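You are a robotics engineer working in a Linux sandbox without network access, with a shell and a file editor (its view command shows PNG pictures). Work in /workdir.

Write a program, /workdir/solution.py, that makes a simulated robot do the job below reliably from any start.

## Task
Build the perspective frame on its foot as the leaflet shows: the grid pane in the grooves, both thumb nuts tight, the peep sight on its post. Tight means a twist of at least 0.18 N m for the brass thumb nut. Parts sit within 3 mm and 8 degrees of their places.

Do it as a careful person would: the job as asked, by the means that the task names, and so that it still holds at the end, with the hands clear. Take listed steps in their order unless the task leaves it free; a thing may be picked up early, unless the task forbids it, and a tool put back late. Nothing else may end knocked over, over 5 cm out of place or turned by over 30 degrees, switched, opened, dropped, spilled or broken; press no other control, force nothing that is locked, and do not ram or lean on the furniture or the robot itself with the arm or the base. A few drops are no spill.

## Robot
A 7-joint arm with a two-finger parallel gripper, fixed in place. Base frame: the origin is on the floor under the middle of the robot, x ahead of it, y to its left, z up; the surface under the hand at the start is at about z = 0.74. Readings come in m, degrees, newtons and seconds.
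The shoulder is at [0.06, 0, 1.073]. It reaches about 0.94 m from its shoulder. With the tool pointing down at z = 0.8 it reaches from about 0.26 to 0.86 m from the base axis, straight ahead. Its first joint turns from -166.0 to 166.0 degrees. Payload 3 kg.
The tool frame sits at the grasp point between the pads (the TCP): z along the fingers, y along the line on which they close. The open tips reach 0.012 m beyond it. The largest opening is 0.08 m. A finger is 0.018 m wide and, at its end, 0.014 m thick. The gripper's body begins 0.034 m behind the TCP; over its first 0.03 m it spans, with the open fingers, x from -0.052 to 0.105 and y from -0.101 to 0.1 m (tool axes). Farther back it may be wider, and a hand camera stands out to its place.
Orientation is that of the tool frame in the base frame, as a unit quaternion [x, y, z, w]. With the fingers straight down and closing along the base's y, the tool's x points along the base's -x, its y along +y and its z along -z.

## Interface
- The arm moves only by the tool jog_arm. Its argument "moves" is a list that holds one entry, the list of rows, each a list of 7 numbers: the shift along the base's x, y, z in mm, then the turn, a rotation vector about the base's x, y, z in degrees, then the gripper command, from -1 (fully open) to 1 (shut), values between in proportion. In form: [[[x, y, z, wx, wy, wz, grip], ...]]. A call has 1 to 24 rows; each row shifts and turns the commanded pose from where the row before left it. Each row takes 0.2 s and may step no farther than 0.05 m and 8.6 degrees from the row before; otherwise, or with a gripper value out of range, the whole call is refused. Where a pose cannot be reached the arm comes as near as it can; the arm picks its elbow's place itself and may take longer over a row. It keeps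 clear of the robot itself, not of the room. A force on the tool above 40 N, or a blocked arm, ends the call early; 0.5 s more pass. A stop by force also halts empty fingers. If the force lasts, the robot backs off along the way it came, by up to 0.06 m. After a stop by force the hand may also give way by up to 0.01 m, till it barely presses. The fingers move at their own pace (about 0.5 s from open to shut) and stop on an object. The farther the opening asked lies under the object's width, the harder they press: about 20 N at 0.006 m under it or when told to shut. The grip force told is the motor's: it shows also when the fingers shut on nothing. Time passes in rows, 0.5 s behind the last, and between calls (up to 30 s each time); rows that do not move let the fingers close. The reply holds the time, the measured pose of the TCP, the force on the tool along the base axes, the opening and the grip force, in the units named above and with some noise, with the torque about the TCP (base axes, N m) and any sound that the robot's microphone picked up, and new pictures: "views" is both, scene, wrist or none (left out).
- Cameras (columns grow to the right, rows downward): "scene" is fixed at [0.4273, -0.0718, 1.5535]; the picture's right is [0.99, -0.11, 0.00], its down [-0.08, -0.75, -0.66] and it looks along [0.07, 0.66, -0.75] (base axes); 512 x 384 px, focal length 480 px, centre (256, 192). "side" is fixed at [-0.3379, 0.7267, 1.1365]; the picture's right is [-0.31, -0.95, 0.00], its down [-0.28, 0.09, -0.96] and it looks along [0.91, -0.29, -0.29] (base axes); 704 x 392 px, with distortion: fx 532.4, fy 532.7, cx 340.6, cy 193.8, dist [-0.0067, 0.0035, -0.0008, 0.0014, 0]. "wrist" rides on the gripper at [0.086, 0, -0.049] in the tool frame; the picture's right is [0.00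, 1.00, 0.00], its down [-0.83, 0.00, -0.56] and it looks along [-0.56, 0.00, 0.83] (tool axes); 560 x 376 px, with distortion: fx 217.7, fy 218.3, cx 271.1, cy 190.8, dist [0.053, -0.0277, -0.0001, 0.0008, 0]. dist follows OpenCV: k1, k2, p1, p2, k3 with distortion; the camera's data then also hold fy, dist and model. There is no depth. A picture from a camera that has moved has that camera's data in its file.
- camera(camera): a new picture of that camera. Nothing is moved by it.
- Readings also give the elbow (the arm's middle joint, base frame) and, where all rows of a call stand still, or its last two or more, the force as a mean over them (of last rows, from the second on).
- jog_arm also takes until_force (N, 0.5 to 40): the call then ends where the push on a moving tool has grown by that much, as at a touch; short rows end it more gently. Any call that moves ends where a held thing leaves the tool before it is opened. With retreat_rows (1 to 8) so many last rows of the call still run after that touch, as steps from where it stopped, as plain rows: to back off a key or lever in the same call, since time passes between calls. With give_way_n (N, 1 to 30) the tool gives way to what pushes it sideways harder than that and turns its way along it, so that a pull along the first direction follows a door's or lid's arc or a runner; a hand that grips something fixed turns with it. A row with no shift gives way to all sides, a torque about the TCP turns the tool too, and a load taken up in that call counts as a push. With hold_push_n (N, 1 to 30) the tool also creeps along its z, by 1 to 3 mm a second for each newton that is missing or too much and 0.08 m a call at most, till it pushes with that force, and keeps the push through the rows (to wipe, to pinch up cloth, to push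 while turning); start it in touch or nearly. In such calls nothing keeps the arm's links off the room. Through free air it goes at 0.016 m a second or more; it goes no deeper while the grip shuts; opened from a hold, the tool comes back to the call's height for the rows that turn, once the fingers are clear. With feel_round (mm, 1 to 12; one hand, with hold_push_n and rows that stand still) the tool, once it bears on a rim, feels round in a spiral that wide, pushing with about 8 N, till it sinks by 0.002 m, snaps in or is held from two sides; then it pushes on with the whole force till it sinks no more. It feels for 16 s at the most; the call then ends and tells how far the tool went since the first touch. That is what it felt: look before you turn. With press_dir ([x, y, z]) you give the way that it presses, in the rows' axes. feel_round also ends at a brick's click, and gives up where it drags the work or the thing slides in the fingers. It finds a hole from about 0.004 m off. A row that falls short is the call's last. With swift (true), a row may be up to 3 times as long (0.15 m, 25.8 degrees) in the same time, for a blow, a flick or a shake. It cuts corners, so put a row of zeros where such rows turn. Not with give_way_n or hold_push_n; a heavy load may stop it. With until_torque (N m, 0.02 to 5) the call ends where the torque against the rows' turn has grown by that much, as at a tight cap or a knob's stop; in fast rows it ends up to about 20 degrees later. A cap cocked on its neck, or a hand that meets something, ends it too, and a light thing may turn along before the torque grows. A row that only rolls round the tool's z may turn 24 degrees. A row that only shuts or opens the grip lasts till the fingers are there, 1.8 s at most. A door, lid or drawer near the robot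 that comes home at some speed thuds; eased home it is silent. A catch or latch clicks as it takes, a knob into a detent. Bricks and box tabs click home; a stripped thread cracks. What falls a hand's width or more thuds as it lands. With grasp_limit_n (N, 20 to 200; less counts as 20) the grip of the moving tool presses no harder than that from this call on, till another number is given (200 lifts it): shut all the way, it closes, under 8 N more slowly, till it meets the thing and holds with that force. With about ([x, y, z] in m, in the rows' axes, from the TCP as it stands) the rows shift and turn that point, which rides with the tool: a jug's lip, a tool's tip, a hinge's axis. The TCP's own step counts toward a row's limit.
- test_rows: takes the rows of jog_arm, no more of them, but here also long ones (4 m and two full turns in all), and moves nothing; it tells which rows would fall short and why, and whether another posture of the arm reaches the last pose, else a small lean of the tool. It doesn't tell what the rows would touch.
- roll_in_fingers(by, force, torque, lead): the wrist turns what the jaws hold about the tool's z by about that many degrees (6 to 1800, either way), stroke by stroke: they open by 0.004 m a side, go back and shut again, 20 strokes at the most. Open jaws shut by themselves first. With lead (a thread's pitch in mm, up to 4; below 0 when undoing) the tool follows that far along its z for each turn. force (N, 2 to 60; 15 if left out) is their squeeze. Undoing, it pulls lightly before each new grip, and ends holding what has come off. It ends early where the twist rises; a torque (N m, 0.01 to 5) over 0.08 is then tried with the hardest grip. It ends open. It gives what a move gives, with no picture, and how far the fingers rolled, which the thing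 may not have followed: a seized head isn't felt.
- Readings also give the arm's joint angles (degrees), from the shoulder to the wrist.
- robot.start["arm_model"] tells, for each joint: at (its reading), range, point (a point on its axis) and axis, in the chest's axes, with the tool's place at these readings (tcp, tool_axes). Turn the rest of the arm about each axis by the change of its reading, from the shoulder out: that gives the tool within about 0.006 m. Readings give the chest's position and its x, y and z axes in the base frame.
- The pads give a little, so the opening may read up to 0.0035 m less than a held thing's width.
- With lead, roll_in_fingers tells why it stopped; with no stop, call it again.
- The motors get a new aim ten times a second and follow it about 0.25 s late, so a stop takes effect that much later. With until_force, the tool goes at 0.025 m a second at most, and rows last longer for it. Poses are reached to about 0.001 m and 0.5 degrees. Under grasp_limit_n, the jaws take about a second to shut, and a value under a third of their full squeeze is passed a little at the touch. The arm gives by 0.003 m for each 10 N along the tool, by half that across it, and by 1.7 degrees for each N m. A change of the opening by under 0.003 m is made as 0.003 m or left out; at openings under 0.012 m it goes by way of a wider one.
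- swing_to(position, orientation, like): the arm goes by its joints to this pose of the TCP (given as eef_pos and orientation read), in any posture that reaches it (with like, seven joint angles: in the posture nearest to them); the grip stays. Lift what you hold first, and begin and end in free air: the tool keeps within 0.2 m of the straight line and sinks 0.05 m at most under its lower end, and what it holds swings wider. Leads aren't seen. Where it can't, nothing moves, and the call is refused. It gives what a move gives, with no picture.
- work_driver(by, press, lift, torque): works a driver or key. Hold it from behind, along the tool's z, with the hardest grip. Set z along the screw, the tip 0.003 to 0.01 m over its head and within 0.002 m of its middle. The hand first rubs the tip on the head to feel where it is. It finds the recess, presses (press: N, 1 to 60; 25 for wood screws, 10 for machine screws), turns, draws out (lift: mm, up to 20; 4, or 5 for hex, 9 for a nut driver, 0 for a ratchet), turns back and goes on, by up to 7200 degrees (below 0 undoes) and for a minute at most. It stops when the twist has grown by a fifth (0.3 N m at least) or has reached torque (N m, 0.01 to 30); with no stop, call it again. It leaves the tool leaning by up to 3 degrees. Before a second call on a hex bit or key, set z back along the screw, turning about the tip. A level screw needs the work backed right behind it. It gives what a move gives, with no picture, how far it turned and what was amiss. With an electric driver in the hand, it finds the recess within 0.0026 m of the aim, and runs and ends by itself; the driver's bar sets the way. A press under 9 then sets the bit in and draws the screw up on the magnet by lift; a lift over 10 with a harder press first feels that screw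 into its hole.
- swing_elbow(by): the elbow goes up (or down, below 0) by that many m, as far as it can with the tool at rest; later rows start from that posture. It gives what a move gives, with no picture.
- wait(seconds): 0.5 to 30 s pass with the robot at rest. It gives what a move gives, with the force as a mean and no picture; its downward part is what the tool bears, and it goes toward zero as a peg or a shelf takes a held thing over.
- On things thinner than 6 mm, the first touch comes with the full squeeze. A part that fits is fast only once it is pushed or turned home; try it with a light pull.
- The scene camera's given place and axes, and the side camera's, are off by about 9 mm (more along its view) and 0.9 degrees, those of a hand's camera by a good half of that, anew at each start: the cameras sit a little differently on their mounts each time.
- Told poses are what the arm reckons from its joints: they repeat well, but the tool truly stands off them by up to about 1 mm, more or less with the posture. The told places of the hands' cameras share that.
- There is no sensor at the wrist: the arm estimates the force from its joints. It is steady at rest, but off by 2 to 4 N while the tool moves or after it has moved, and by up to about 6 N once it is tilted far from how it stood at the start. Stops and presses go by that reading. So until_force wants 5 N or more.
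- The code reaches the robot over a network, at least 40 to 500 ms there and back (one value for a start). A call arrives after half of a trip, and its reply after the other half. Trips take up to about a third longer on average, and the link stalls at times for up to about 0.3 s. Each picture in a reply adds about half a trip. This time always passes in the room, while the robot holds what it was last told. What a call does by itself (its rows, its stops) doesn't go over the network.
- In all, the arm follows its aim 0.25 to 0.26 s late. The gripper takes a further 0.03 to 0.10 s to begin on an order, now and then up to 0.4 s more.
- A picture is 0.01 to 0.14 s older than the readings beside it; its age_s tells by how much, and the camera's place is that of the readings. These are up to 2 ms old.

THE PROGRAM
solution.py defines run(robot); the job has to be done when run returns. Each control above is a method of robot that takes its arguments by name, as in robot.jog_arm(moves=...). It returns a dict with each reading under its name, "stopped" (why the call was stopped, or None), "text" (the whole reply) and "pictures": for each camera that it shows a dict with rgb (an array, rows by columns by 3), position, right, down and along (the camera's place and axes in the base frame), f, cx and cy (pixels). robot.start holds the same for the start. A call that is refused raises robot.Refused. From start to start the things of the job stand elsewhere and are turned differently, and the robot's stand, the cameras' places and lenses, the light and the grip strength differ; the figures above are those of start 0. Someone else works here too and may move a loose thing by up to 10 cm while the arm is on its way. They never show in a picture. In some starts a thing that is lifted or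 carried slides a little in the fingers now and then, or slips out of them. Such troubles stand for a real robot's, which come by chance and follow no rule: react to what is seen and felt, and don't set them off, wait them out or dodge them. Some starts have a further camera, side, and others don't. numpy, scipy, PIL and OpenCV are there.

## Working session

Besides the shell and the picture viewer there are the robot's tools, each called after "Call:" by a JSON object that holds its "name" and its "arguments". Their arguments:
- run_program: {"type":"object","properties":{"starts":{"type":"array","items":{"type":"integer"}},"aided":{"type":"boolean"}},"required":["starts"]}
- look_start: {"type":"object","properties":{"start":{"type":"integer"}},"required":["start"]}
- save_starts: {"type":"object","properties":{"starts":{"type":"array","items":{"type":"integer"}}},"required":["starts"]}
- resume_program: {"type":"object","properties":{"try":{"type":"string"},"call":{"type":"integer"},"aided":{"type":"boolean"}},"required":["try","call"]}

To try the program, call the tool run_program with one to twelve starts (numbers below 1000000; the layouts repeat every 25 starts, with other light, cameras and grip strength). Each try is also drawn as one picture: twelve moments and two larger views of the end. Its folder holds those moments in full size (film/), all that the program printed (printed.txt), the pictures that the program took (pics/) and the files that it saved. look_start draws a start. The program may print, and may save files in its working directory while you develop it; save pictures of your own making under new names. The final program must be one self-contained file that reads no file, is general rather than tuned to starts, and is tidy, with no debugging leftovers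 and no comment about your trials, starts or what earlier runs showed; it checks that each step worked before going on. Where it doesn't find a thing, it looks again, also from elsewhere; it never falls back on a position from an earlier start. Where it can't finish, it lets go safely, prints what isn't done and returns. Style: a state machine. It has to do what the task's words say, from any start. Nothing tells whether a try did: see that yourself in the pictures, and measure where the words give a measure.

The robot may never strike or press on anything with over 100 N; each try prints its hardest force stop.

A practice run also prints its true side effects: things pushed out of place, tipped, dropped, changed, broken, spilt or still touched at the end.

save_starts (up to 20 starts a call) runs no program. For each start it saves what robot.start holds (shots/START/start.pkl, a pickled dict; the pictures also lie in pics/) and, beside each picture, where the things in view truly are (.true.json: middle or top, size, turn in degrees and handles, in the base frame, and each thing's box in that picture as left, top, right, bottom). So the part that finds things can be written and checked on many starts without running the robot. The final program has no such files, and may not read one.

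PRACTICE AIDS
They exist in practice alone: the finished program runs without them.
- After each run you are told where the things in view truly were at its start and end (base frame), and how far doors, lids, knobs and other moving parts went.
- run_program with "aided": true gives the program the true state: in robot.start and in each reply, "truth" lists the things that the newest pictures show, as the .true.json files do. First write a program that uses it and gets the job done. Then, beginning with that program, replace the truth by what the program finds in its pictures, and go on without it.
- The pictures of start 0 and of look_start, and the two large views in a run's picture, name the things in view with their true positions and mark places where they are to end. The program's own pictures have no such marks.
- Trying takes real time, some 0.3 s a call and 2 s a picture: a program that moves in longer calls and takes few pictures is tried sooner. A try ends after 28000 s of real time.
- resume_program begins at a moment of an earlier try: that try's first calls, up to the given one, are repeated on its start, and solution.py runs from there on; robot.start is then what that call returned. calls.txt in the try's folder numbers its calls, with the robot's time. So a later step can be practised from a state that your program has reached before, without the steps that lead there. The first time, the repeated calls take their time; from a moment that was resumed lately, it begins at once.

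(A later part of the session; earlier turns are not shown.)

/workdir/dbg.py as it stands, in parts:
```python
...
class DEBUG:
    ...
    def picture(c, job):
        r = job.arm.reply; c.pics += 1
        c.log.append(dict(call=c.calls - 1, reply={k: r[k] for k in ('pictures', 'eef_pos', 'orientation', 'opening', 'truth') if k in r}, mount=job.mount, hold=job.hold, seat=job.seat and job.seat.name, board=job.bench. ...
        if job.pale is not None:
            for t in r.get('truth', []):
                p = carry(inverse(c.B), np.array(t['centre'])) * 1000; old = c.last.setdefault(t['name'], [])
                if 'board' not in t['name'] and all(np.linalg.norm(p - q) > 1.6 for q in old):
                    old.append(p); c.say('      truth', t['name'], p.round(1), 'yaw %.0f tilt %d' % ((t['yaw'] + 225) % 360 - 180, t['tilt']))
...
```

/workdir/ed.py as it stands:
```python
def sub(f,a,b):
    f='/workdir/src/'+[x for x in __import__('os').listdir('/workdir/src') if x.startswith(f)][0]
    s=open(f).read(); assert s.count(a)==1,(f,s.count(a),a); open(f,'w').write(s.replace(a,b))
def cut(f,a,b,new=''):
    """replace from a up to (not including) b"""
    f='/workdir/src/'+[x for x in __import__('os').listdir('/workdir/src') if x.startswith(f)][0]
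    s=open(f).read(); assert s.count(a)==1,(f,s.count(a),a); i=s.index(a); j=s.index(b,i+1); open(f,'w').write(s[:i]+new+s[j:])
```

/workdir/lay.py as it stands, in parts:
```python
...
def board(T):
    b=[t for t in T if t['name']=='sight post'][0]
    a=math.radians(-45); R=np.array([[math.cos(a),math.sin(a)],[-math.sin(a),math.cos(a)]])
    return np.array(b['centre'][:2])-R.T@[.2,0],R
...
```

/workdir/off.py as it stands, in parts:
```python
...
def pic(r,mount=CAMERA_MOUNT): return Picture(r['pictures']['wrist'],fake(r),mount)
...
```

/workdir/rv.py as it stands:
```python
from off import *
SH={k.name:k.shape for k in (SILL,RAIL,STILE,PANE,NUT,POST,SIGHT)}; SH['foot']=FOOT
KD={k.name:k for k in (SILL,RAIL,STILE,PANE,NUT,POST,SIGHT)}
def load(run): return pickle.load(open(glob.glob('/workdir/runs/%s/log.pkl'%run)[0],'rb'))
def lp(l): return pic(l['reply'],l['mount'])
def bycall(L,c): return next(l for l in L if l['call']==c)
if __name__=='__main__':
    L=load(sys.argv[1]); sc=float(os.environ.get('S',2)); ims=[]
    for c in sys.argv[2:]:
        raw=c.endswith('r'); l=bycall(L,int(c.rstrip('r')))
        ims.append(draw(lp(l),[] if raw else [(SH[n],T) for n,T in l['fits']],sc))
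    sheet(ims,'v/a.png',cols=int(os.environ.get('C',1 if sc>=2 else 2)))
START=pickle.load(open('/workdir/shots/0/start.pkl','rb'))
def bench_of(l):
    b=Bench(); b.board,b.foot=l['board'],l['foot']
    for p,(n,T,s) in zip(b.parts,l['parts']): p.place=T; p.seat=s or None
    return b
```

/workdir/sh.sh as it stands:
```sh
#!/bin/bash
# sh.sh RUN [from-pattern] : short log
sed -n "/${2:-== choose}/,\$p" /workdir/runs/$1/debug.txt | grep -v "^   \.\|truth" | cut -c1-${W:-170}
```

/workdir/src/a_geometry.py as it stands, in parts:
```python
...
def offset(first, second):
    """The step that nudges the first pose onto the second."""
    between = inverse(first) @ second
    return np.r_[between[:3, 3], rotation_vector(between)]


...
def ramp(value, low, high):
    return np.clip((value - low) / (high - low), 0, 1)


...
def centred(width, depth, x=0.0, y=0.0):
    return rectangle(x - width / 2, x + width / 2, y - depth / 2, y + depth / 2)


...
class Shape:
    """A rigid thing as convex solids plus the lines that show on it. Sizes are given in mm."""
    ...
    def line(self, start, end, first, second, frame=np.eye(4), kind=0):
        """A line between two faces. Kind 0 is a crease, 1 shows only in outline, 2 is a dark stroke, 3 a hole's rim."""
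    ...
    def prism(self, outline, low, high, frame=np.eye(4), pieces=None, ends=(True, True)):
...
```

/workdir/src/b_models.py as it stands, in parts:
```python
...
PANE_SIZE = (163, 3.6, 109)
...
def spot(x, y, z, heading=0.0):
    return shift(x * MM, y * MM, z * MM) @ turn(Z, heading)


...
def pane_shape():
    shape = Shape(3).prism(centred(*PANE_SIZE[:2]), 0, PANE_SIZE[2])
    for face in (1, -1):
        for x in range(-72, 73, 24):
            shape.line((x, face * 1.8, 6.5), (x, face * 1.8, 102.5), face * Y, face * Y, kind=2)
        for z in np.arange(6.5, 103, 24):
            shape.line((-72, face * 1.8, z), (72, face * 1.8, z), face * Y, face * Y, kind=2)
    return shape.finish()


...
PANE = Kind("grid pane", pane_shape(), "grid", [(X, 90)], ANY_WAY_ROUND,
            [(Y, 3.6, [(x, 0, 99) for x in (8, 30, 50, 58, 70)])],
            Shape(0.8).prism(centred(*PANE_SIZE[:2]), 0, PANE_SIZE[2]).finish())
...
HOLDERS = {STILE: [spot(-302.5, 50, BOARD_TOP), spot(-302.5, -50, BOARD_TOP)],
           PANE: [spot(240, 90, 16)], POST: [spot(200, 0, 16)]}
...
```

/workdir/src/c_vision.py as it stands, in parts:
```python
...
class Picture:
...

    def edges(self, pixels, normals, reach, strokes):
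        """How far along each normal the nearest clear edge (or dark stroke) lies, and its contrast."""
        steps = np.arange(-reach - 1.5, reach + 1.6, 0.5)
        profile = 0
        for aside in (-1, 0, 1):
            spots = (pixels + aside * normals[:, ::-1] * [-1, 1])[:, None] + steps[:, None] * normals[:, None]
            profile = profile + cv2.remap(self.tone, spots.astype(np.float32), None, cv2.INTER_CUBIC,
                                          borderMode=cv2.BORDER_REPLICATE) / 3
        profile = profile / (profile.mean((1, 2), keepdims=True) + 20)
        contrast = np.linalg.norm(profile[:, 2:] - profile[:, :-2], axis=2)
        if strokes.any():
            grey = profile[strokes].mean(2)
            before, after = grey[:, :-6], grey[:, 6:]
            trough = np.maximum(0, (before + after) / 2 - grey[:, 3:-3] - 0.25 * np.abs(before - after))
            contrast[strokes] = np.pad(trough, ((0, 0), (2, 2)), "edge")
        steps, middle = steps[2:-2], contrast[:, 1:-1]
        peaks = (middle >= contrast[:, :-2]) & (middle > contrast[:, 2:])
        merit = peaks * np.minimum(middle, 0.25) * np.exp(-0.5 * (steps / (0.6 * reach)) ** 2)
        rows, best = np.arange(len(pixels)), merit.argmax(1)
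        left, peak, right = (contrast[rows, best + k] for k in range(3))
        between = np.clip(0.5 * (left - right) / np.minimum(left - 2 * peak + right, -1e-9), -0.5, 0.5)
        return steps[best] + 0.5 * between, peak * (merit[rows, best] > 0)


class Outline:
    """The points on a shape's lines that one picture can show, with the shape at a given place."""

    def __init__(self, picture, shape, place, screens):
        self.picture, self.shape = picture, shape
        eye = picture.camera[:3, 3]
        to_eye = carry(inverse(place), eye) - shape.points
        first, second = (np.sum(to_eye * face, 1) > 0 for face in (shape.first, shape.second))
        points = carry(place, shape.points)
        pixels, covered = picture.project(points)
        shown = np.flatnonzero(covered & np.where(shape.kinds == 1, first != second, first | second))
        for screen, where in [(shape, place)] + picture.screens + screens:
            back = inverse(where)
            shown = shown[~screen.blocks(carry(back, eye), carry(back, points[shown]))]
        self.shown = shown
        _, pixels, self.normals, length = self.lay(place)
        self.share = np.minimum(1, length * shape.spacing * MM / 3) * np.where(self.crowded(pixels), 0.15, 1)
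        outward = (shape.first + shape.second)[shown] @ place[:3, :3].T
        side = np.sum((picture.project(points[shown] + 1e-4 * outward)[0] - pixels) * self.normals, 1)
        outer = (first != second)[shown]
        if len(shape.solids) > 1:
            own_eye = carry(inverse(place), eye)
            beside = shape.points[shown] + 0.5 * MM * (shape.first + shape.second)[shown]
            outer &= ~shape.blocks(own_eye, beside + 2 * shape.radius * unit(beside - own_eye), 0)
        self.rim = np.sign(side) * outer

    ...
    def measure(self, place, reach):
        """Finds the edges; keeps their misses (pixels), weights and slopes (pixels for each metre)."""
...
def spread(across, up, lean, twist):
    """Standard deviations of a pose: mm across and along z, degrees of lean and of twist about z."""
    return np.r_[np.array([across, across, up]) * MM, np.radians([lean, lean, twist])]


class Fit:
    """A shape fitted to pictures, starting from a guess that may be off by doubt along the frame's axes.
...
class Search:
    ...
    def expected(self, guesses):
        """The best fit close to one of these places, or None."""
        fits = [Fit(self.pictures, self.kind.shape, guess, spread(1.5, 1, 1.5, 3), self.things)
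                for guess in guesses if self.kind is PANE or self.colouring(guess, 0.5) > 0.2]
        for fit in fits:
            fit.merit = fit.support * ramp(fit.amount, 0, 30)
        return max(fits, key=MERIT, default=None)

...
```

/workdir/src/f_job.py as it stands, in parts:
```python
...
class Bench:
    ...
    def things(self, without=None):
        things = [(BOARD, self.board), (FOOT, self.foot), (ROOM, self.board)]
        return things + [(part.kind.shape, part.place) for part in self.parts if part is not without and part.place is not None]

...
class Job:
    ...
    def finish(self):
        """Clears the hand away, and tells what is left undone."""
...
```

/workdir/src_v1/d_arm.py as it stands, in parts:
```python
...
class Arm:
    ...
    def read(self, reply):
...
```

View /workdir/v/a.png

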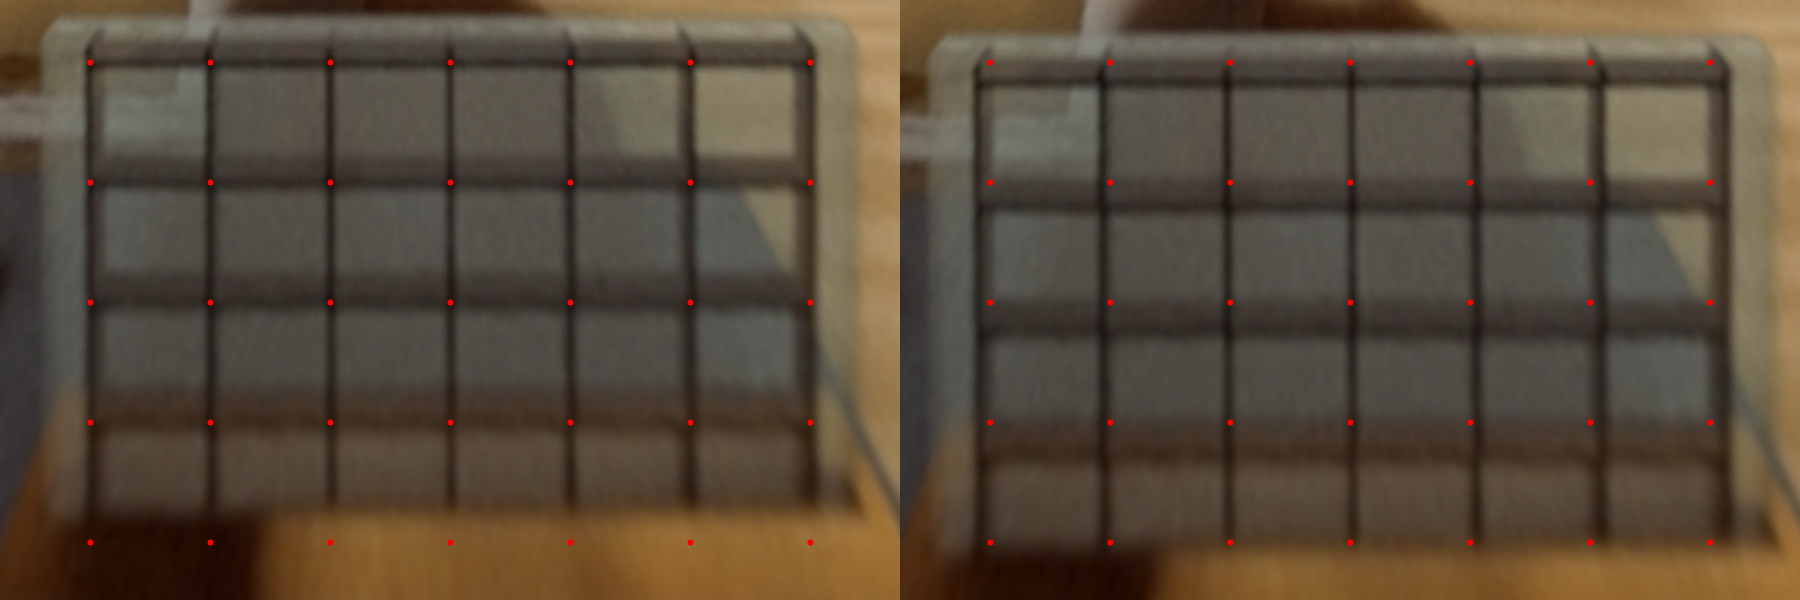

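```bash
cd /workdir && cp -r src src_bak_0940 && python - <<'E'
from ed import *
cut('c','    def edges(self, pixels, normals, reach, strokes):','class Outline:','''    def edges(self, pixels, normals, reach, strokes):
        """How far along each normal the nearest clear edge (or dark stroke) lies, and its contrast."""
        extra = 4 * strokes.any()
        steps = np.arange(-reach - 1.5 - extra / 2, reach + 1.6 + extra / 2, 0.5)
        profile = 0
        for aside in (-1, 0, 1):
            spots = (pixels + aside * normals[:, ::-1] * [-1, 1])[:, None] + steps[:, None] * normals[:, None]
            profile = profile + cv2.remap(self.tone, spots.astype(np.float32), None, cv2.INTER_CUBIC,
                                          borderMode=cv2.BORDER_REPLICATE) / 3
        profile = profile / (profile.mean((1, 2), keepdims=True) + 20)
        contrast = np.linalg.norm(profile[:, 2:] - profile[:, :-2], axis=2)
        if extra:
            grey = ndimage.gaussian_filter1d(profile[strokes].mean(2), 1.3, 1)
            before, after = grey[:, :-10], grey[:, 10:]
            contrast = contrast[:, extra:-extra]
            contrast[strokes] = 2 * np.maximum(0, (before + after) / 2 - grey[:, 5:-5] - 0.4 * np.abs(before - after))
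        steps, middle = steps[2 + extra:-2 - extra], contrast[:, 1:-1]
        peaks = (middle >= contrast[:, :-2]) & (middle > contrast[:, 2:])
        merit = peaks * np.minimum(middle, 0.25) * np.exp(-0.5 * (steps / (0.6 * reach)) ** 2)
        rows, best = np.arange(len(pixels)), merit.argmax(1)
        left, peak, right = (contrast[rows, best + k] for k in range(3))
        between = np.clip(0.5 * (left - right) / np.minimum(left - 2 * peak + right, -1e-9), -0.5, 0.5)
        return steps[best] + 0.5 * between, peak * (merit[rows, best] > 0)


''')
E
cat > t22.py <<'E'
from rv import *
def mk(d):
    shape = Shape(3).prism(centred(*PANE_SIZE[:2]), 0, PANE_SIZE[2])
    for face in (1, -1):
        for x in range(-72, 73, 24):
            shape.line((x, face * d, 6.5), (x, face * d, 102.5), face * Y, face * Y, kind=2)
        for z in np.arange(6.5, 103, 24):
            shape.line((-72, face * d, z), (72, face * d, z), face * Y, face * Y, kind=2)
    shape.finish(); shape.solids=[]
    return shape
def strokes(P,shape,place,things):
    a=m=0
    for p in P:
        o=Outline(p,shape,place,things)
        if len(o.shown)<6: continue
        o.measure(place,1.5); k=shape.kinds[o.shown]==2; a+=o.share[k].sum(); m+=(o.share*o.met)[k].sum()
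    return m/(a+2)
for run,calls in (('023_start205',(91,93,95)),('023_start205',range(98,115,2)),('023_start221',None),('023_start217',None),('023_start219',None),('023_start222',None)):
    L=load(run); S=[l for l in L if l['call'] in calls] if calls else L[:9]
    ref=S[0] if calls else L[9]
    b=bench_of(ref); P=[pic(l['reply'],ref['mount']) for l in S]; things=b.things(b.parts[0]); out=''
    for d in (1.8,1.2,0.6,0):
        sh=mk(d); g=b.board@HOLDERS[PANE][0]
        fit=Fit(P,sh,g,spread(1.5,1,1.5,3),things)
        out+=' | %.2f %.2f %s'%(fit.support,strokes(P,sh,fit.place,things),(offset(g,fit.place)[:3]*1000).round(1))
    sh=mk(.6); f=[Fit(P,sh,b.foot@spot(0,60,z),spread(1.5,1,1.5,3),things) for z in range(48,150,12)]
    print(run[-3:],out,'false %.2f %.2f'%(max(x.support for x in f),max(strokes(P,sh,x.place,things) for x in f)))
E
python t22.py
```

```text
205  | 0.58 0.66 [-0.9  0.5  0.5] | 0.63 0.67 [-1.  -0.1  0.1] | 0.65 0.67 [-0.8 -0.6 -0.1] | 0.62 0.64 [-0.7 -1.2 -0.4] false 0.06 0.07
205  | 0.71 0.78 [0.1 1.3 0.9] | 0.72 0.78 [0.  0.8 0.8] | 0.73 0.79 [-0.1  0.   0.7] | 0.74 0.79 [-0.2 -0.6  0.6] false 0.13 0.10
221  | 0.79 0.87 [0.1 0.8 0.7] | 0.80 0.87 [0.1 0.2 0.7] | 0.81 0.87 [ 0.1 -0.4  0.7] | 0.81 0.87 [ 0.  -1.   0.7] false 0.15 0.08
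217  | 0.79 0.87 [0.1 0.8 0.7] | 0.81 0.87 [0.1 0.1 0.7] | 0.82 0.87 [ 0.1 -0.4  0.7] | 0.82 0.87 [-0.  -1.1  0.7] false 0.13 0.09
219  | 0.72 0.81 [0.1 1.  0.6] | 0.74 0.81 [0.1 0.2 0.7] | 0.75 0.81 [ 0.1 -0.5  0.7] | 0.75 0.81 [ 0.  -1.1  0.7] false 0.11 0.04
222  | 0.75 0.83 [0.3 1.2 0.7] | 0.77 0.84 [0.2 0.5 0.8] | 0.79 0.84 [ 0.2 -0.1  0.8] | 0.79 0.84 [ 0.1 -0.8  0.8] false 0.11 0.05
```

```bash
cd /workdir && python - <<'E'
from ed import *
sub('b','''            shape.line((x, face * 1.8, 6.5), (x, face * 1.8, 102.5), face * Y, face * Y, kind=2)
        for z in np.arange(6.5, 103, 24):
            shape.line((-72, face * 1.8, z), (72, face * 1.8, z), face * Y, face * Y, kind=2)''','''            shape.line((x, face, 6.5), (x, face, 102.5), face * Y, face * Y, kind=2)
        for z in np.arange(6.5, 103, 24):
            shape.line((-72, face, z), (72, face, z), face * Y, face * Y, kind=2)''')
sub('c','''        for screen, where in [(shape, place)] + picture.screens + screens:''','''        for screen, where in [(shape, place)] * (len(shape.solids) > 1) + picture.screens + screens:''')
sub('c','''            fit.merit = fit.support * ramp(fit.amount, 0, 30)''','''            fit.merit = fit.support * ramp(fit.amount, 0, 200 if self.kind is PANE else 30)''')
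E
cat t21.py; python t21.py '02[0-3]_*' 2>&1 | cut -c1-210 | head -70
```

```text
from t19 import *
import time
for d in sorted(glob.glob('/workdir/runs/'+sys.argv[1])):
    L=load(d.split('/')[-1]); cams=[]
    for l in [l for l in L if 'scene' in l['reply']['pictures'] and l['hold'] is not None]:
        t0=time.time(); r=l['reply']; p=Picture(r['pictures']['scene']); th=things_of(l); told=p.camera
        tool=pose(r['eef_pos'],Rotation.from_quat(r['orientation']).as_matrix())
        p.screens=[(PALM,tool),(finger_shape(0.004,1.5),tool)]
        align(p,th); fs=Fit([p],FOOT,th[1][1],spread(.1,.1,.01,.01),th[2:],(1.5,)).support
        g=tool@inverse(l['hold']); D=np.r_[np.array([3,0.5,3])*MM,np.radians([0.3,4,0.3])]
        st=Fit([p],PANE.shape,g,HOLD_DOUBT,th,(2,1.5,1.5),tool)
        F=[Fit([p],PANE.shape,tool@shift(x*MM,0,z*MM)@turn(Y,a)@inverse(l['hold']),D,th,(4,3,2,1.5,1.5),tool) for x,z in ((0,0),(0,7)) for a in (0,4,-4,8,-8,12,-12,17,-17,23,-23)]
        f=max(F,key=SUPPORT); t=[t for t in r['truth'] if t['name']=='grid pane']
        e=tool[:3,:3].T@(carry(f.place,PANE.shape.middle)-t[0]['centre'])*1000 if t else 0
        print(d[-3:],l['call'],'foot %.2f'%fs,'steady %.2f best %.2f n%.0f'%(st.support,f.support,f.amount),DEBUG.step(offset(tool,f.place@l['hold'])),'err',np.round(e,1),'tilt %.1f/%s'%(angle_between(abs(f.place[:3,2]),Z),t and t[0]['tilt']),'%.1fs'%(time.time()-t0))
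202 208 foot 0.90 steady 0.36 best 0.39 n30 [1.35 0.07 0.40 | -0.06 -2.18 0.01] err [-0.3 -0.3  1.4] tilt 2.5/0 0.6s
202 214 foot 0.88 steady 0.27 best 0.27 n27 [0.75 0.00 -0.31 | -0.02 -2.02 -0.00] err [-1.3  0.2  1.1] tilt 2.3/0 0.6s
206 97 foot 0.88 steady 0.79 best 0.81 n145 [0.91 -0.10 -0.36 | 0.09 0.31 -0.03] err [ 0.9  0.3 -0.8] tilt 0.4/0 0.8s
206 103 foot 0.87 steady 0.79 best 0.80 n137 [0.89 -0.10 -0.39 | 0.10 0.18 -0.00] err [ 1.5  0.3 -1.4] tilt 0.2/0 0.8s
200 95 foot 0.90 steady 0.63 best 0.64 n128 [-0.20 0.07 -0.45 | -0.00 0.24 0.02] err [-0.6  0.8 -1.1] tilt 0.2/0 0.8s
200 101 foot 0.91 steady 0.60 best 0.59 n121 [-0.26 0.03 0.10 | -0.03 0.62 0.04] err [ 0.1  0.1 -0.1] tilt 0.8/0 0.8s
201 98 foot 0.91 steady 0.61 best 0.64 n110 [1.82 0.17 -1.45 | 0.06 0.28 0.05] err [ 2.3  0.1 -2.2] tilt 0.2/0 0.8s
201 104 foot 0.91 steady 0.52 best 0.57 n105 [2.47 0.18 -1.01 | 0.07 0.40 0.03] err [ 2.7  0.4 -1.8] tilt 0.7/1 0.8s
207 114 foot 0.91 steady 0.79 best 0.83 n140 [0.35 -0.08 -1.36 | 0.00 -0.35 -0.08] err [-0.8 -0.5 -2.3] tilt 0.3/0 0.8s
207 120 foot 0.91 steady 0.80 best 0.81 n133 [-0.15 -0.10 -1.29 | 0.05 0.12 -0.10] err [-0.7  0.5 -1.9] tilt 0.5/0 0.8s
208 324 foot 0.91 steady 0.73 best 0.75 n176 [-0.94 -0.13 -1.40 | 0.16 0.04 0.10] err [-0.6  0.2 -1.6] tilt 0.1/0 0.7s
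208 330 foot 0.90 steady 0.75 best 0.77 n160 [-0.46 -0.09 -1.27 | 0.11 0.18 0.08] err [ 0.4 -0.2 -1.1] tilt 0.2/0 0.7s
209 171 foot 0.48 steady 0.13 best 0.50 n185 [6.18 -0.16 2.24 | -0.04 2.65 -0.15] err [9.3 0.2 3.8] tilt 2.7/0 0.7s
209 177 foot 0.51 steady 0.18 best 0.54 n173 [5.06 -0.20 5.97 | -0.11 2.16 -0.08] err [ 6.8 -0.   6.7] tilt 2.4/0 0.7s
210 96 foot 0.89 steady 0.71 best 0.72 n151 [0.93 -0.11 -0.66 | -0.08 -0.46 -0.01] err [ 2.2 -0.4 -1.5] tilt 0.5/1 0.8s
210 102 foot 0.88 steady 0.67 best 0.69 n134 [1.03 -0.11 -0.32 | -0.02 0.03 0.00] err [ 3.   0.1 -1. ] tilt 0.2/0 0.8s
211 98 foot 0.46 steady 0.13 best 0.55 n188 [-7.40 -0.45 3.00 | 0.12 -3.53 0.08] err [-10.9  -0.5   5.5] tilt 3.2/0 0.8s
211 104 foot 0.41 steady 0.11 best 0.54 n190 [3.92 -0.04 12.90 | 0.08 0.75 0.16] err [ 4.8 -0.2 12.4] tilt 0.7/0 0.8s
212 122 foot 0.89 steady 0.22 best 0.71 n151 [-1.09 -0.23 -3.91 | -0.03 -6.91 -0.33] err [ 12.1  -1.8 -21.8] tilt 6.9/10 0.6s
212 128 foot 0.87 steady 0.18 best 0.63 n152 [-2.26 -0.03 -0.01 | -0.25 -6.19 0.07] err [ 17.1  -6.2 -18.9] tilt 5.8/15 0.7s
212 141 foot 0.91 steady 0.79 best 0.85 n201 [2.15 0.01 -0.32 | 0.09 0.02 0.00] err [ 1.3  0.2 -2.4] tilt 0.2/0 0.8s
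212 147 foot 0.91 steady 0.82 best 0.84 n190 [0.91 -0.05 -0.76 | 0.07 -0.34 -0.12] err [ 0.9  0.6 -2.6] tilt 0.3/0 0.8s
213 97 foot 0.92 steady 0.67 best 0.76 n146 [0.04 -0.16 -2.51 | 0.44 -0.48 -0.13] err [-0.7  0.7 -3.3] tilt 0.7/0 0.7s
213 103 foot 0.92 steady 0.66 best 0.71 n128 [-0.12 -0.12 -1.92 | 0.32 -0.15 -0.06] err [-0.6  0.1 -3.6] tilt 0.2/1 0.7s
215 95 foot 0.91 steady 0.70 best 0.77 n86 [-1.11 -0.15 -2.28 | 0.11 -0.34 -0.03] err [ 0.4  0.1 -2.8] tilt 0.4/0 0.6s
215 101 foot 0.90 steady 0.73 best 0.78 n76 [-1.09 -0.15 -2.18 | 0.03 -0.03 -0.03] err [ 0.5  0.2 -2.8] tilt 0.2/0 0.6s
216 120 foot 0.80 steady 0.84 best 0.86 n176 [-0.55 -0.07 -1.44 | 0.11 -0.03 -0.02] err [-0.9  0.6 -2.7] tilt 0.1/0 0.8s
216 126 foot 0.80 steady 0.84 best 0.85 n160 [-0.66 -0.09 -1.14 | 0.08 -0.18 -0.11] err [-1.1 -0.2 -2.4] tilt 0.2/0 0.8s
217 120 foot 0.88 steady 0.67 best 0.69 n110 [0.22 -0.07 -1.01 | -0.07 0.12 -0.02] err [-0.1 -0.5 -0.6] tilt 0.3/0 0.7s
217 126 foot 0.90 steady 0.59 best 0.61 n103 [0.40 -0.07 -1.05 | -0.05 -0.13 0.00] err [-0.4  0.3 -0.9] tilt 0.0/0 0.7s
218 125 foot 0.91 steady 0.70 best 0.73 n78 [-1.19 0.09 -1.07 | -0.00 0.39 -0.00] err [-0.1  0.1 -1.2] tilt 0.6/0 0.6s
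218 131 foot 0.89 steady 0.67 best 0.68 n70 [-0.63 0.07 -0.93 | 0.03 -0.08 -0.00] err [ 0.1  0.1 -0.8] tilt 0.3/0 0.6s
219 116 foot 0.92 steady 0.81 best 0.85 n189 [0.71 0.12 0.16 | -0.68 -0.18 0.28] err [ 1.  -1.  -1.2] tilt 1.7/0 0.6s
219 122 foot 0.91 steady 0.78 best 0.85 n200 [1.08 0.17 0.66 | -0.67 0.13 0.26] err [ 1.1 -0.9  0.1] tilt 0.7/2 0.7s
219 138 foot 0.90 steady 0.83 best 0.90 n234 [-0.78 -0.11 -2.26 | -0.16 -0.09 -0.05] err [-0.3  0.  -2.4] tilt 0.1/0 0.7s
219 144 foot 0.90 steady 0.85 best 0.92 n224 [-1.12 -0.14 -2.45 | -0.10 -0.14 -0.16] err [-1.5  0.  -1.9] tilt 0.4/0 0.7s
220 99 foot 0.94 steady 0.80 best 0.85 n219 [0.73 0.29 -1.00 | -0.67 0.35 -0.08] err [ 1.7 -0.9 -0.7] tilt 0.7/0 0.7s
220 105 foot 0.94 steady 0.83 best 0.85 n197 [0.91 0.20 -0.90 | -0.45 0.29 -0.09] err [ 1.5 -0.7 -0.8] tilt 0.7/1 0.7s
220 121 foot 0.94 steady 0.85 best 0.85 n160 [-0.73 -0.10 -1.25 | 0.04 0.25 0.03] err [-1.1  0.2 -0.4] tilt 0.5/0 0.6s
220 127 foot 0.95 steady 0.87 best 0.90 n134 [-0.67 -0.12 -1.89 | 0.09 0.06 0.11] err [-1.2 -0.2 -1.8] tilt 0.3/0 0.6s
221 157 foot 0.87 steady 0.72 best 0.75 n46 [0.87 -0.07 -1.02 | 0.02 -0.94 -0.02] err [ 1.6 -0.1 -2. ] tilt 0.7/0 0.6s
221 163 foot 0.86 steady 0.64 best 0.66 n42 [1.04 -0.06 -0.36 | 0.02 -1.95 0.02] err [ 0.6  0.2 -2.8] tilt 1.9/0 0.6s
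222 96 foot 0.90 steady 0.71 best 0.73 n152 [1.13 -0.16 -0.97 | -0.03 0.09 0.08] err [ 1.  -0.5 -1.5] tilt 0.4/0 0.7s
222 102 foot 0.88 steady 0.71 best 0.71 n143 [0.58 -0.11 -0.57 | -0.04 0.09 0.07] err [ 0.4 -0.3 -0.6] tilt 0.0/0 0.7s
223 96 foot 0.87 steady 0.73 best 0.73 n109 [-0.17 -0.04 -0.74 | -0.00 -0.31 -0.00] err [ 0.2  0.  -1.9] tilt 0.2/0 0.6s
223 102 foot 0.86 steady 0.69 best 0.70 n89 [-0.61 -0.09 -1.06 | -0.01 -0.00 -0.02] err [-0.2  0.1 -1.4] tilt 0.1/0 0.6s
224 129 foot 0.91 steady 0.42 best 0.74 n136 [0.04 0.22 13.50 | -0.14 -2.30 0.06] err [-0.6 -0.2 -1.1] tilt 1.6/1 0.7s
224 135 foot 0.91 steady 0.36 best 0.74 n134 [0.23 0.20 12.05 | -0.20 -1.34 -0.09] err [-0.8 -1.8 -1.8] tilt 1.5/1 0.7s
224 151 foot 0.91 steady 0.71 best 0.79 n94 [0.74 -0.16 -2.54 | 0.07 -0.75 0.08] err [-0.1 -0.3 -1.7] tilt 0.4/0 0.7s
224 157 foot 0.92 steady 0.68 best 0.77 n90 [0.22 -0.15 -2.97 | -0.00 -0.28 0.04] err [-0.3 -0.1 -2.1] tilt 0.4/0 0.6s
```

```bash
cd /workdir && for r in 219 220; do W=170 ./sh.sh 023_start$r "== pick the grid" | sed -n 1,32p | grep -v "^==" ; done; grep "== carry the grid" -A8 runs/023_start219/debug.txt | cut -c1-150 | head -10
```

```text
  picking 7.0 (181.8,90.9,115.8) z[ 0.13  0.07 -0.99] x-0 grasp [-58.   0.  99.] 0.0036000000000000003 0.022 
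  refit 0.64 0.65 [-0.12 0.08 0.09 | 0.10 0.10 0.03] [0.06 -1.06 0.04 | 0.00 -0.00 0.37]
  opening 4.0
  seating 0 0.014 (-57.7,59.6,147.9) z[ 0.13  0.   -0.99] x0
  hold 0.38 [0.00 0.02 -0.13 | 2.06 0.41 -0.01] slid 0.38 [0.00 0.02 -0.13 | 2.06 0.41 -0.01] 
  foot 0.95 164 [0.06 0.13 0.11 | 0.01 -0.01 -0.02]
  over     [3.39 0.02 2.64 | 0.06 -2.52 0.09] h 115.7 (5.7) t 280 F [-2.5 -2.2 -0.4] 
  first    [2.95 0.32 2.58 | 0.16 -2.47 0.13] h 110.7 (0.7) t 286 F [-3.  -2.9  7.1] 
  pushed   [0.99 0.67 2.86 | 0.14 -2.73 0.09] h 110.8 (0.8) t 287 F [ 1.1 -3.5  8.7] 
  second   [-0.87 0.38 0.52 | 0.12 -0.51 -0.22] h 110.0 (0.0) t 293 F [-2.8 -2.8  6.5] 
  entered  [-1.38 0.22 0.30 | 0.03 -0.30 -0.23] h 110.0 (0.0) t 295 F [-2.8 -1.6 -0.2] 
SETBACK the grid pane does not go into its grooves
  standing (-0.0,-128.0,12.0) z[-0.  0.  1.] x-0 (-57.8,-128.0,111.1) z[ 0.13 -0.   -0.99] x-0
  along 0.60
  seating 0 0.014 (7.7,59.7,147.7) z[-0.  0. -1.] x0
  hold 0.46 [0.06 0.32 0.05 | 0.18 -0.00 0.00] slid 0.46 [0.06 0.32 0.05 | 0.18 -0.00 0.00] 
  foot 0.95 208 [-0.43 0.22 -0.04 | -0.00 -0.02 0.02]
  over     [-3.22 -0.03 0.46 | -0.01 2.68 0.16] h 117.7 (7.7) t 322 F [-1.6 -0.9 -1.1] 
  first    [-3.10 -0.41 0.43 | -0.08 2.53 0.05] h 109.2 (-0.8) t 327 F [-0.6 -1.6 -1.2] 
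  pushed   [1.42 -0.55 0.43 | -0.08 2.53 0.05] h 109.1 (-0.9) t 329 F [-2.8 -1.8 -0.6] 
  second   [0.67 0.23 0.03 | 0.12 0.26 -0.05] h 106.2 (-3.8) t 334 F [-2.2 -2.1  0.1] 
  entered  [-0.17 -0.49 0.03 | 0.12 0.26 -0.05] h 96.4 (-13.6) t 336 F [-2.2 -0.6 -0.3] 
  lowered  [0.20 0.34 -0.00 | 0.10 0.00 -0.05] h -1.0 (-111.0) t 343 F [-2.8 -2.5  2.4] 
  picking 6.9 (181.9,90.9,115.7) z[ 0.13  0.07 -0.99] x-0 grasp [-58.  -0.  99.] 0.0036000000000000003 0.022 
  refit 0.77 0.59 [-0.04 0.13 0.01 | 0.04 0.04 0.05] [0.11 -0.01 0.08 | 0.00 -0.00 -0.08]
  opening 4.0
  seating 0 0.014 (58.6,59.5,147.3) z[-0.13  0.   -0.99] x-180
  REFUSED it found no way there; nothing moved
  hold 0.46 [-0.00 0.02 0.09 | 1.39 -0.27 -0.00] slid 0.46 [-0.00 0.02 0.09 | 1.39 -0.27 -0.00] 
  foot 0.97 155 [-0.41 0.29 0.02 | 0.01 0.01 -0.01]
  over     [-3.01 -0.45 2.51 | 0.18 2.37 0.09] h 115.5 (5.5) t 218 F [-0.4 -0.4 -0.1] 
  first    [-2.51 -0.09 2.51 | 0.18 2.37 0.09] h 110.5 (0.5) t 223 F [ 0.1 -1.1  6.1] 
  pushed   [-0.68 0.36 2.79 | 0.19 2.63 0.09] h 110.6 (0.6) t 225 F [-3.7 -0.8  6.4] 
  second   [0.81 0.14 0.05 | 0.28 0.05 0.25] h 109.7 (-0.3) t 230 F [ 0.1 -0.6  5. ] 
  entered  [1.91 0.18 0.11 | 0.12 0.11 0.16] h 109.6 (-0.4) t 232 F [ 0.5 -0.8  0.9] 
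SETBACK the grid pane does not go into its grooves
  standing (-0.0,-128.0,12.0) z[0. 0. 1.] x0 (-58.4,-128.0,110.6) z[ 0.13 -0.   -0.99] x-0
  along 0.00
  seating 0 0.014 (8.2,59.7,147.9) z[-0.  0. -1.] x0
  hold 0.49 [0.05 0.16 0.09 | 0.15 -0.00 -0.12] slid 0.49 [0.05 0.16 0.09 | 0.15 -0.00 -0.12] 
  foot 0.96 167 [0.30 0.11 0.01 | 0.01 -0.01 0.02]
  over     [-3.19 -0.14 0.49 | -0.17 2.66 -0.21] h 115.5 (5.5) t 260 F [ 0.2 -0.4  0.6] 
  first    [-2.97 -0.50 0.49 | -0.17 2.66 -0.21] h 109.1 (-0.9) t 266 F [ 0.2 -0.1 -0.4] 
  pushed   [1.06 -0.01 0.50 | -0.17 2.66 -0.21] h 109.3 (-0.7) t 267 F [-0.6 -0.6 -0.4] 
  second   [1.11 0.08 -0.04 | -0.08 -0.27 -0.21] h 105.6 (-4.4) t 272 F [-0.  -0.4 -0.5] 
  entered  [0.48 -0.29 -0.04 | -0.08 -0.27 -0.10] h 96.0 (-14.0) t 274 F [-0.4 -0.8  0.4] 
== carry the grid pane call 111
  seating 0 0.014 (-57.7,59.6,147.9) z[ 0.13  0.   -0.99] x0
   .112 t271 [179.1  69.3 281. ] F [-2.1 -2.1  0.3] T [ 0.11 -0.3  -0.18] op 3.9 21 q [ 34  47   2  57  -9  71 -97]  
   .113 t272 [-53.2  20.  393.8] F [-2.1 -0.4 -0.1] T [ 0.05 -0.39 -0.23] op 3.9 21 q [ 53  37   2  56  -8  88 -80]  
   .114 t278 [-57.6  59.7 273.4] F [-1.7 -3.   0.9] T [ 0.15 -0.43 -0.08] op 3.9 21 q [ 52  48   2  55  -9  78 -79]  
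   .115 t278 [-57.7  59.4 273.1] F [-1.2 -2.3 -0.7] T [ 0.04 -0.39 -0.1 ] op 3.9 21 q [ 52  48   2  55  -9  78 -79]  
      truth grid pane [  0.1  59.4 227.3] yaw 0 tilt 0
  hold 0.38 [0.00 0.02 -0.13 | 2.06 0.41 -0.01] slid 0.38 [0.00 0.02 -0.13 | 2.06 0.41 -0.01] 
  foot 0.95 164 [0.06 0.13 0.11 | 0.01 -0.01 -0.02]
--
```

```bash
cd /workdir && grep -h "rolled\|== tighten" -A0 runs/023_start22[23]/debug.txt | grep -v "^--" | cut -c1-260; grep "== tighten the right" -A7 runs/023_start222/debug.txt | cut -c1-330; python - <<'E'
import json,glob,numpy as np,pickle
for s in (4,14,29,39,104,114):
    f=glob.glob('/workdir/shots/%d/**/*scene*.true.json'%s,recursive=True)
    if not f: continue
    st=pickle.load(open('/workdir/shots/%d/start.pkl'%s,'rb')); sh=np.array(st['chest position'])+st['arm_model']['point'][0]
    T=json.load(open(f[0])); T=T if isinstance(T,list) else T['things']
    c=np.cos(np.pi/4); R=np.array([[c,-c],[c,c]])
    print(s,sh.round(3),[(t['name'][:12],(R@(np.array(t['centre'][:2])-sh[:2])*1000).round().tolist()) for t in T])
E
```

```text
== tighten the right thumb nut call 139
   .141 t353 [ 89.2  59.  190.4] F [0.5 0.8 0.1] T [-0.11  0.13 -0.09] op 42.3 0 q [ 50  48  -9  67   8  65 107]  ['fingers rolled: 1050.0', 'strokes: 7']
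  rolled ['fingers rolled: 1050.0', 'strokes: 7'] z 3.3
   .142 t412 [ 90.8  59.  188.3] F [0.4 2.1 1.2] T [-0.15  0.13 -0.03] op 41.3 0 q [ 49  48  -7  68   6  64 107]  ['fingers rolled: 900.0', 'strokes: 6']
  rolled ['fingers rolled: 900.0', 'strokes: 6'] z 1.2
   .143 t452 [ 91.1  59.2 187.9] F [-0.3  0.7  0.3] T [-0.11  0.12 -0.13] op 40.8 0 q [ 31  50  21  67 -17  66 -54] the twist at the wrist rose to the torque asked for ['fingers rolled: 235.0', 'strokes: 5', 'stopped: the twist at the wrist rose to the torque 
  rolled ['fingers rolled: 235.0', 'strokes: 5', 'stopped: the twist at the wrist rose to the torque asked for'] z 0.8
== tighten the left thumb nut call 185
   .187 t579 [-89.8  59.7 189.1] F [ 1.2  1.1 -2. ] T [-0.21  0.23 -0.05] op 41.8 0 q [ 60  55  -5  54   4  71 105]  ['fingers rolled: 980.0', 'strokes: 6']
  rolled ['fingers rolled: 980.0', 'strokes: 6'] z 3.1
   .188 t639 [-89.3  59.5 187.8] F [0.6 1.3 1.4] T [-0.08  0.08 -0.16] op 42.3 0 q [ 60  56  -4  54   3  72 106]  ['fingers rolled: 900.0', 'strokes: 6']
  rolled ['fingers rolled: 900.0', 'strokes: 6'] z 1.8
   .189 t681 [-89.6  59.  187.9] F [ 0.9  0.6 -0.2] T [-0.01  0.2  -0.14] op 40.8 0 q [ 50  56  14  54 -12  72 -11] the twist at the wrist rose to the torque asked for ['fingers rolled: 286.0', 'strokes: 5', 'stopped: the twist at the wrist rose to the torque 
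  rolled ['fingers rolled: 286.0', 'strokes: 5', 'stopped: the twist at the wrist rose to the torque asked for'] z 1.9
== tighten the right thumb nut call 142
   .144 t367 [ 89.7  60.4 188.7] F [ 0.8 -1.9 -0.1] T [ 0.11  0.13 -0.01] op 42.4 0 q [ 42  49  -7  66   6  63 103]  ['fingers rolled: 910.0', 'strokes: 6']
  rolled ['fingers rolled: 910.0', 'strokes: 6'] z 2.6
   .145 t427 [ 89.9  60.5 186.8] F [ 1.1 -1.   1.6] T [-0.01  0.06 -0.01] op 41.3 0 q [ 42  50  -8  64   7  65 102]  ['fingers rolled: 900.0', 'strokes: 6']
  rolled ['fingers rolled: 900.0', 'strokes: 6'] z 0.7
   .146 t481 [ 90.3  60.  185.6] F [ 0.7  0.8 -0.2] T [-0.21  0.01 -0.14] op 41.0 0 q [ 22  53  25  64 -21  67 -95] the twist at the wrist rose to the torque asked for ['fingers rolled: 389.0', 'strokes: 6', 'stopped: the twist at the wrist rose to the torque 
  rolled ['fingers rolled: 389.0', 'strokes: 6', 'stopped: the twist at the wrist rose to the torque asked for'] z -0.5
== tighten the left thumb nut call 216
   .218 t694 [-90.9  59.9 189.7] F [ 2.4 -0.6 -0.5] T [ 0.06  0.24 -0.03] op 41.4 0 q [ 57  49 -10  66   8  65 107]  ['fingers rolled: 1120.0', 'strokes: 7']
  rolled ['fingers rolled: 1120.0', 'strokes: 7'] z 3.1
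   .219 t754 [-90.1  59.8 186.3] F [ 0.4 -0.4 -0.2] T [-0.06 -0.04 -0.  ] op 41.4 0 q [ 55  50  -7  65   5  66 109]  ['fingers rolled: 900.0', 'strokes: 6']
  rolled ['fingers rolled: 900.0', 'strokes: 6'] z -0.3
   .220 t780 [-90.   59.9 186. ] F [ 1.4 -0.6 -0.3] T [-0.04  0.16 -0.07] op 41.4 0 q [50 50  1 65 -1 66 65] the twist at the wrist rose to the torque asked for ['fingers rolled: 150.0', 'strokes: 3', 'stopped: the twist at the wrist rose to the torque asked f
  rolled ['fingers rolled: 150.0', 'strokes: 3', 'stopped: the twist at the wrist rose to the torque asked for'] z -0.6
== tighten the right thumb nut call 139
   .140 t290 [ 90.1  60.2 192.9] F [0.6 2.9 1. ] T [-0.33  0.36  0.02] op 26.8 34 q [ 42  48   3  66  -3  66 -38] stopped in row 5: the force on the tool changed by as much as was asked; the commanded pos ["stopped in row 5: the force on the tool changed by as much as was asked; the commanded pose now lies on the row's line, as 
  lowered  [-0.16 0.22 -0.00 | -0.12 -0.13 -0.21] h 5.8 (-2.2) t 290 F [0.6 2.9 1. ]  the force on the tool changed by
   .141 t353 [ 89.2  59.  190.4] F [0.5 0.8 0.1] T [-0.11  0.13 -0.09] op 42.3 0 q [ 50  48  -9  67   8  65 107]  ['fingers rolled: 1050.0', 'strokes: 7']
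  rolled ['fingers rolled: 1050.0', 'strokes: 7'] z 3.3
   .142 t412 [ 90.8  59.  188.3] F [0.4 2.1 1.2] T [-0.15  0.13 -0.03] op 41.3 0 q [ 49  48  -7  68   6  64 107]  ['fingers rolled: 900.0', 'strokes: 6']
  rolled ['fingers rolled: 900.0', 'strokes: 6'] z 1.2
   .143 t452 [ 91.1  59.2 187.9] F [-0.3  0.7  0.3] T [-0.11  0.12 -0.13] op 40.8 0 q [ 31  50  21  67 -17  66 -54] the twist at the wrist rose to the torque asked for ['fingers rolled: 235.0', 'strokes: 5', 'stopped: the twist at the wrist rose to the torque asked for']
4 [ 0.06  -0.     1.073] [('lipped sill', [-221.0, 712.0]), ('head rail', [-281.0, 732.0]), ('grooved stil', [-335.0, 703.0]), ('grooved stil', [-334.0, 803.0]), ('grid pane', [208.0, 843.0]), ('sight post', [168.0, 753.0]), ('peep sight', [299.0, 718.0]), ('brass thumb ', [284.0, 663.0]), ('brass thumb ', [22.0, 600.0])]
14 [0.06  0.    1.073] [('lipped sill', [-252.0, 753.0]), ('head rail', [-327.0, 602.0]), ('grooved stil', [-385.0, 703.0]), ('grooved stil', [-385.0, 803.0]), ('grid pane', [158.0, 842.0]), ('sight post', [117.0, 752.0]), ('peep sight', [215.0, 757.0]), ('brass thumb ', [252.0, 642.0]), ('brass thumb ', [146.0, 635.0]), ('frame foot', [-82.0, 752.0]), ('frame parts ', [-82.0, 752.0])]
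29 [ 0.06  -0.     1.073] [('lipped sill', [-221.0, 712.0]), ('head rail', [-281.0, 732.0]), ('grooved stil', [-335.0, 703.0]), ('grooved stil', [-335.0, 803.0]), ('grid pane', [208.0, 843.0]), ('sight post', [167.0, 753.0]), ('peep sight', [299.0, 718.0]), ('brass thumb ', [284.0, 663.0]), ('brass thumb ', [22.0, 600.0])]
39 [0.06  0.    1.073] [('lipped sill', [-252.0, 753.0]), ('head rail', [-327.0, 602.0]), ('grooved stil', [-385.0, 703.0]), ('grooved stil', [-385.0, 803.0]), ('grid pane', [158.0, 842.0]), ('sight post', [117.0, 752.0]), ('peep sight', [215.0, 757.0]), ('brass thumb ', [252.0, 642.0]), ('brass thumb ', [146.0, 635.0])]
```

```bash
cd /workdir && cat > solution.py <<'E'
import numpy as np
def run(robot):
    def yaw():
        r=robot.camera(camera="wrist")
        t=[t for t in r["truth"] if "nut" in t["name"] and t["centre"][2]>0.9]
        return (t[0]["yaw"],t[0]["centre"][2]) if t else None
    print("start",yaw(),robot.start["joint angles"][6])
    r=robot.jog_arm(moves=[[[0,0,0,0,0,0,1]]]); print("grip",r["grip_force"],r["ft_torque"])
    out=[]; total=0; step=12
    while total<255:
        r=robot.jog_arm(moves=[[[0,0,-step/360,0,0,-step,1]]+[[0,0,0,0,0,0,1]]*3]); total+=step
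        y=yaw(); out.append("%d q%.1f T%.2f y%s %s"%(total,r["joint angles"][6],r["ft_torque"][2],y and y[0],"".join(x for x in r["text"].split("\n") if "sound" in x or "heard" in x)))
        if abs(r["ft_torque"][2])>0.17: step=4
    print(" | ".join(out))
    r=robot.jog_arm(moves=[[[0,0,0,0,0,0,0]]]); print("open",r["ft_torque"],yaw())
E
```

```text
(no output)
```

Call:
{"name": "resume_program", "arguments": {"try": "023_start222", "call": 142, "aided": true}}

```text
start 222: the program ran to its end; ended at 436 s after 48 calls; force stops 0; side effects: none; picture: runs/024_start222/film.png
truly, at the start (base frame, m): lipped sill middle [0.378, 0.675, 0.761], turned 45.0 degrees; head rail middle [0.332, 0.721, 0.758], turned 45.0 degrees; grooved stile middle [0.249, 0.734, 0.807], turned -45.0 degrees; grooved stile middle [0.32, 0.804, 0.807], turned -45.0 degrees; grid pane middle [0.732, 0.449, 0.81], turned -45.0 degrees; sight post middle [0.64, 0.414, 0.791], turned -45.0 degrees; peep sight middle [0.438, 0.32, 0.746], turned -51.0 degrees; brass thumb nut middle [0.577, 0.244, 0.75], turned -104.0 degrees; brass thumb nut middle [0.674, 0.312, 0.759], turned -153.0 degrees; frame foot middle [0.499, 0.555, 0.835], turned -45.0 degrees; frame parts board middle [0.499, 0.555, 0.757], turned -45.0 degrees
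truly, at the end (base frame, m): lipped sill middle [0.541, 0.597, 0.785], turned -45.0 degrees; head rail middle [0.541, 0.596, 0.904], turned -45.0 degrees; grooved stile middle [0.48, 0.659, 0.843], turned -46.0 degrees; grooved stile middle [0.603, 0.534, 0.843], turned 135.0 degrees; grid pane middle [0.541, 0.596, 0.842], turned -45.0 degrees; sight post middle [0.64, 0.414, 0.791], turned -45.0 degrees; peep sight middle [0.438, 0.32, 0.746], turned -51.0 degrees; brass thumb nut middle [0.576, 0.244, 0.75], turned -104.0 degrees; brass thumb nut middle [0.604, 0.533, 0.917], turned 44.0 degrees; frame foot middle [0.498, 0.554, 0.835], turned -45.0 degrees; frame parts board middle [0.498, 0.555, 0.757], turned -45.0 degrees; perspective frame leaflet middle [0.68, 0.759, 0.873], turned -45.0 degrees
start (78.0, 0.917) 107.4
grip 33.5 [-0.03, 0.17, -0.02]
12 q118.9 T-0.09 y66.0  | 24 q118.7 T-0.09 y54.0  | 36 q118.9 T0.04 y44.0  | 48 q118.6 T0.02 y44.0  | 60 q118.6 T0.04 y44.0  | 72 q118.6 T0.02 y44.0  | 84 q118.6 T0.03 y44.0  | 96 q118.6 T0.04 y44.0  | 108 q118.6 T0.05 y44.0  | 120 q118.6 T0.05 y44.0  | 132 q118.6 T0.04 y44.0  | 144 q118.6 T0.02 y44.0  | 156 q118.6 T0.03 y44.0  | 168 q118.6 T0.04 y44.0  | 180 q118.6 T0.05 y44.0  | 192 q118.6 T0.05 y44.0  | 204 q118.6 T0.05 y44.0  | 216 q118.6 T0.04 y44.0  | 228 q118.7 T0.04 y44.0  | 240 q118.7 T0.04 y44.0  | 252 q118.7 T0.05 y44.0  | 264 q118.7 T0.03 y44.0 
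open [-0.07, 0.14, -0.01] (44.0, 0.917)
```

```bash
cd /workdir && python - <<'E'
s=open('solution.py').read()
s=s.replace('''    r=robot.jog_arm(moves=[[[0,0,0,0,0,0,1]]]); print("grip"''','''    r=robot.jog_arm(moves=[[[0,0,0,0,0,12,0]]*23]); print(robot.start["arm_model"]["range"][6],r["joint angles"])
    r=robot.jog_arm(moves=[[[0,0,0,0,0,0,1]]]); print("grip"''').replace("total<255","total<270")
open('solution.py','w').write(s)
E
```

```text
(no output)
```

Call:
{"name": "resume_program", "arguments": {"try": "023_start222", "call": 142, "aided": true}}

```text
start 222: the program ran to its end; ended at 455 s after 51 calls; force stops 0; side effects: none; picture: runs/025_start222/film.png
truly, at the start (base frame, m): lipped sill middle [0.378, 0.675, 0.761], turned 45.0 degrees; head rail middle [0.332, 0.721, 0.758], turned 45.0 degrees; grooved stile middle [0.249, 0.734, 0.807], turned -45.0 degrees; grooved stile middle [0.32, 0.804, 0.807], turned -45.0 degrees; grid pane middle [0.732, 0.449, 0.81], turned -45.0 degrees; sight post middle [0.64, 0.414, 0.791], turned -45.0 degrees; peep sight middle [0.438, 0.32, 0.746], turned -51.0 degrees; brass thumb nut middle [0.577, 0.244, 0.75], turned -104.0 degrees; brass thumb nut middle [0.674, 0.312, 0.759], turned -153.0 degrees; frame foot middle [0.499, 0.555, 0.835], turned -45.0 degrees; frame parts board middle [0.499, 0.555, 0.757], turned -45.0 degrees
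truly, at the end (base frame, m): lipped sill middle [0.541, 0.597, 0.785], turned -45.0 degrees; head rail middle [0.541, 0.596, 0.904], turned -45.0 degrees; grooved stile middle [0.48, 0.659, 0.843], turned -46.0 degrees; grooved stile middle [0.603, 0.534, 0.843], turned 135.0 degrees; grid pane middle [0.542, 0.596, 0.842], turned -45.0 degrees; sight post middle [0.64, 0.414, 0.791], turned -45.0 degrees; peep sight middle [0.438, 0.32, 0.746], turned -51.0 degrees; brass thumb nut middle [0.576, 0.244, 0.75], turned -104.0 degrees; brass thumb nut middle [0.605, 0.533, 0.917], turned -173.0 degrees; frame foot middle [0.499, 0.554, 0.835], turned -45.0 degrees; frame parts board middle [0.499, 0.555, 0.757], turned -45.0 degrees; perspective frame leaflet middle [0.68, 0.759, 0.873], turned -45.0 degrees
start (78.0, 0.917) 107.4
[-209.0, 119.0] [22.7, 54.0, 35.9, 65.6, -31.2, 69.2, -152.5]
grip 34.1 [-0.05, 0.01, 0.01]
12 q-141.0 T-0.05 y66.0  | 24 q-129.6 T-0.11 y54.0  | 36 q-118.1 T-0.11 y41.0  | 48 q-106.8 T-0.14 y30.0  | 60 q-95.7 T-0.17 y18.0  | 72 q-84.5 T0.07 y6.0  | 84 q-73.2 T-0.03 y-6.0  | 96 q-62.0 T-0.03 y-18.0  | 108 q-50.8 T0.06 y-30.0  | 120 q-39.2 T0.12 y-43.0  | 132 q-28.0 T-0.01 y-55.0  | 144 q-16.9 T-0.01 y-66.0  | 156 q-5.7 T0.03 y-78.0  | 168 q5.6 T-0.14 y-90.0  | 180 q16.8 T-0.01 y-102.0  | 192 q28.0 T-0.04 y-114.0  | 204 q39.7 T-0.05 y-127.0  | 216 q50.7 T-0.15 y-138.0  | 228 q62.1 T0.01 y-151.0  | 240 q73.2 T0.14 y-162.0  | 252 q84.5 T0.11 y-173.0  | 264 q96.1 T-0.03 y-173.0  | 276 q107.2 T0.13 y-173.0 
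open [-0.04, 0.08, 0.06] (-173.0, 0.917)
```

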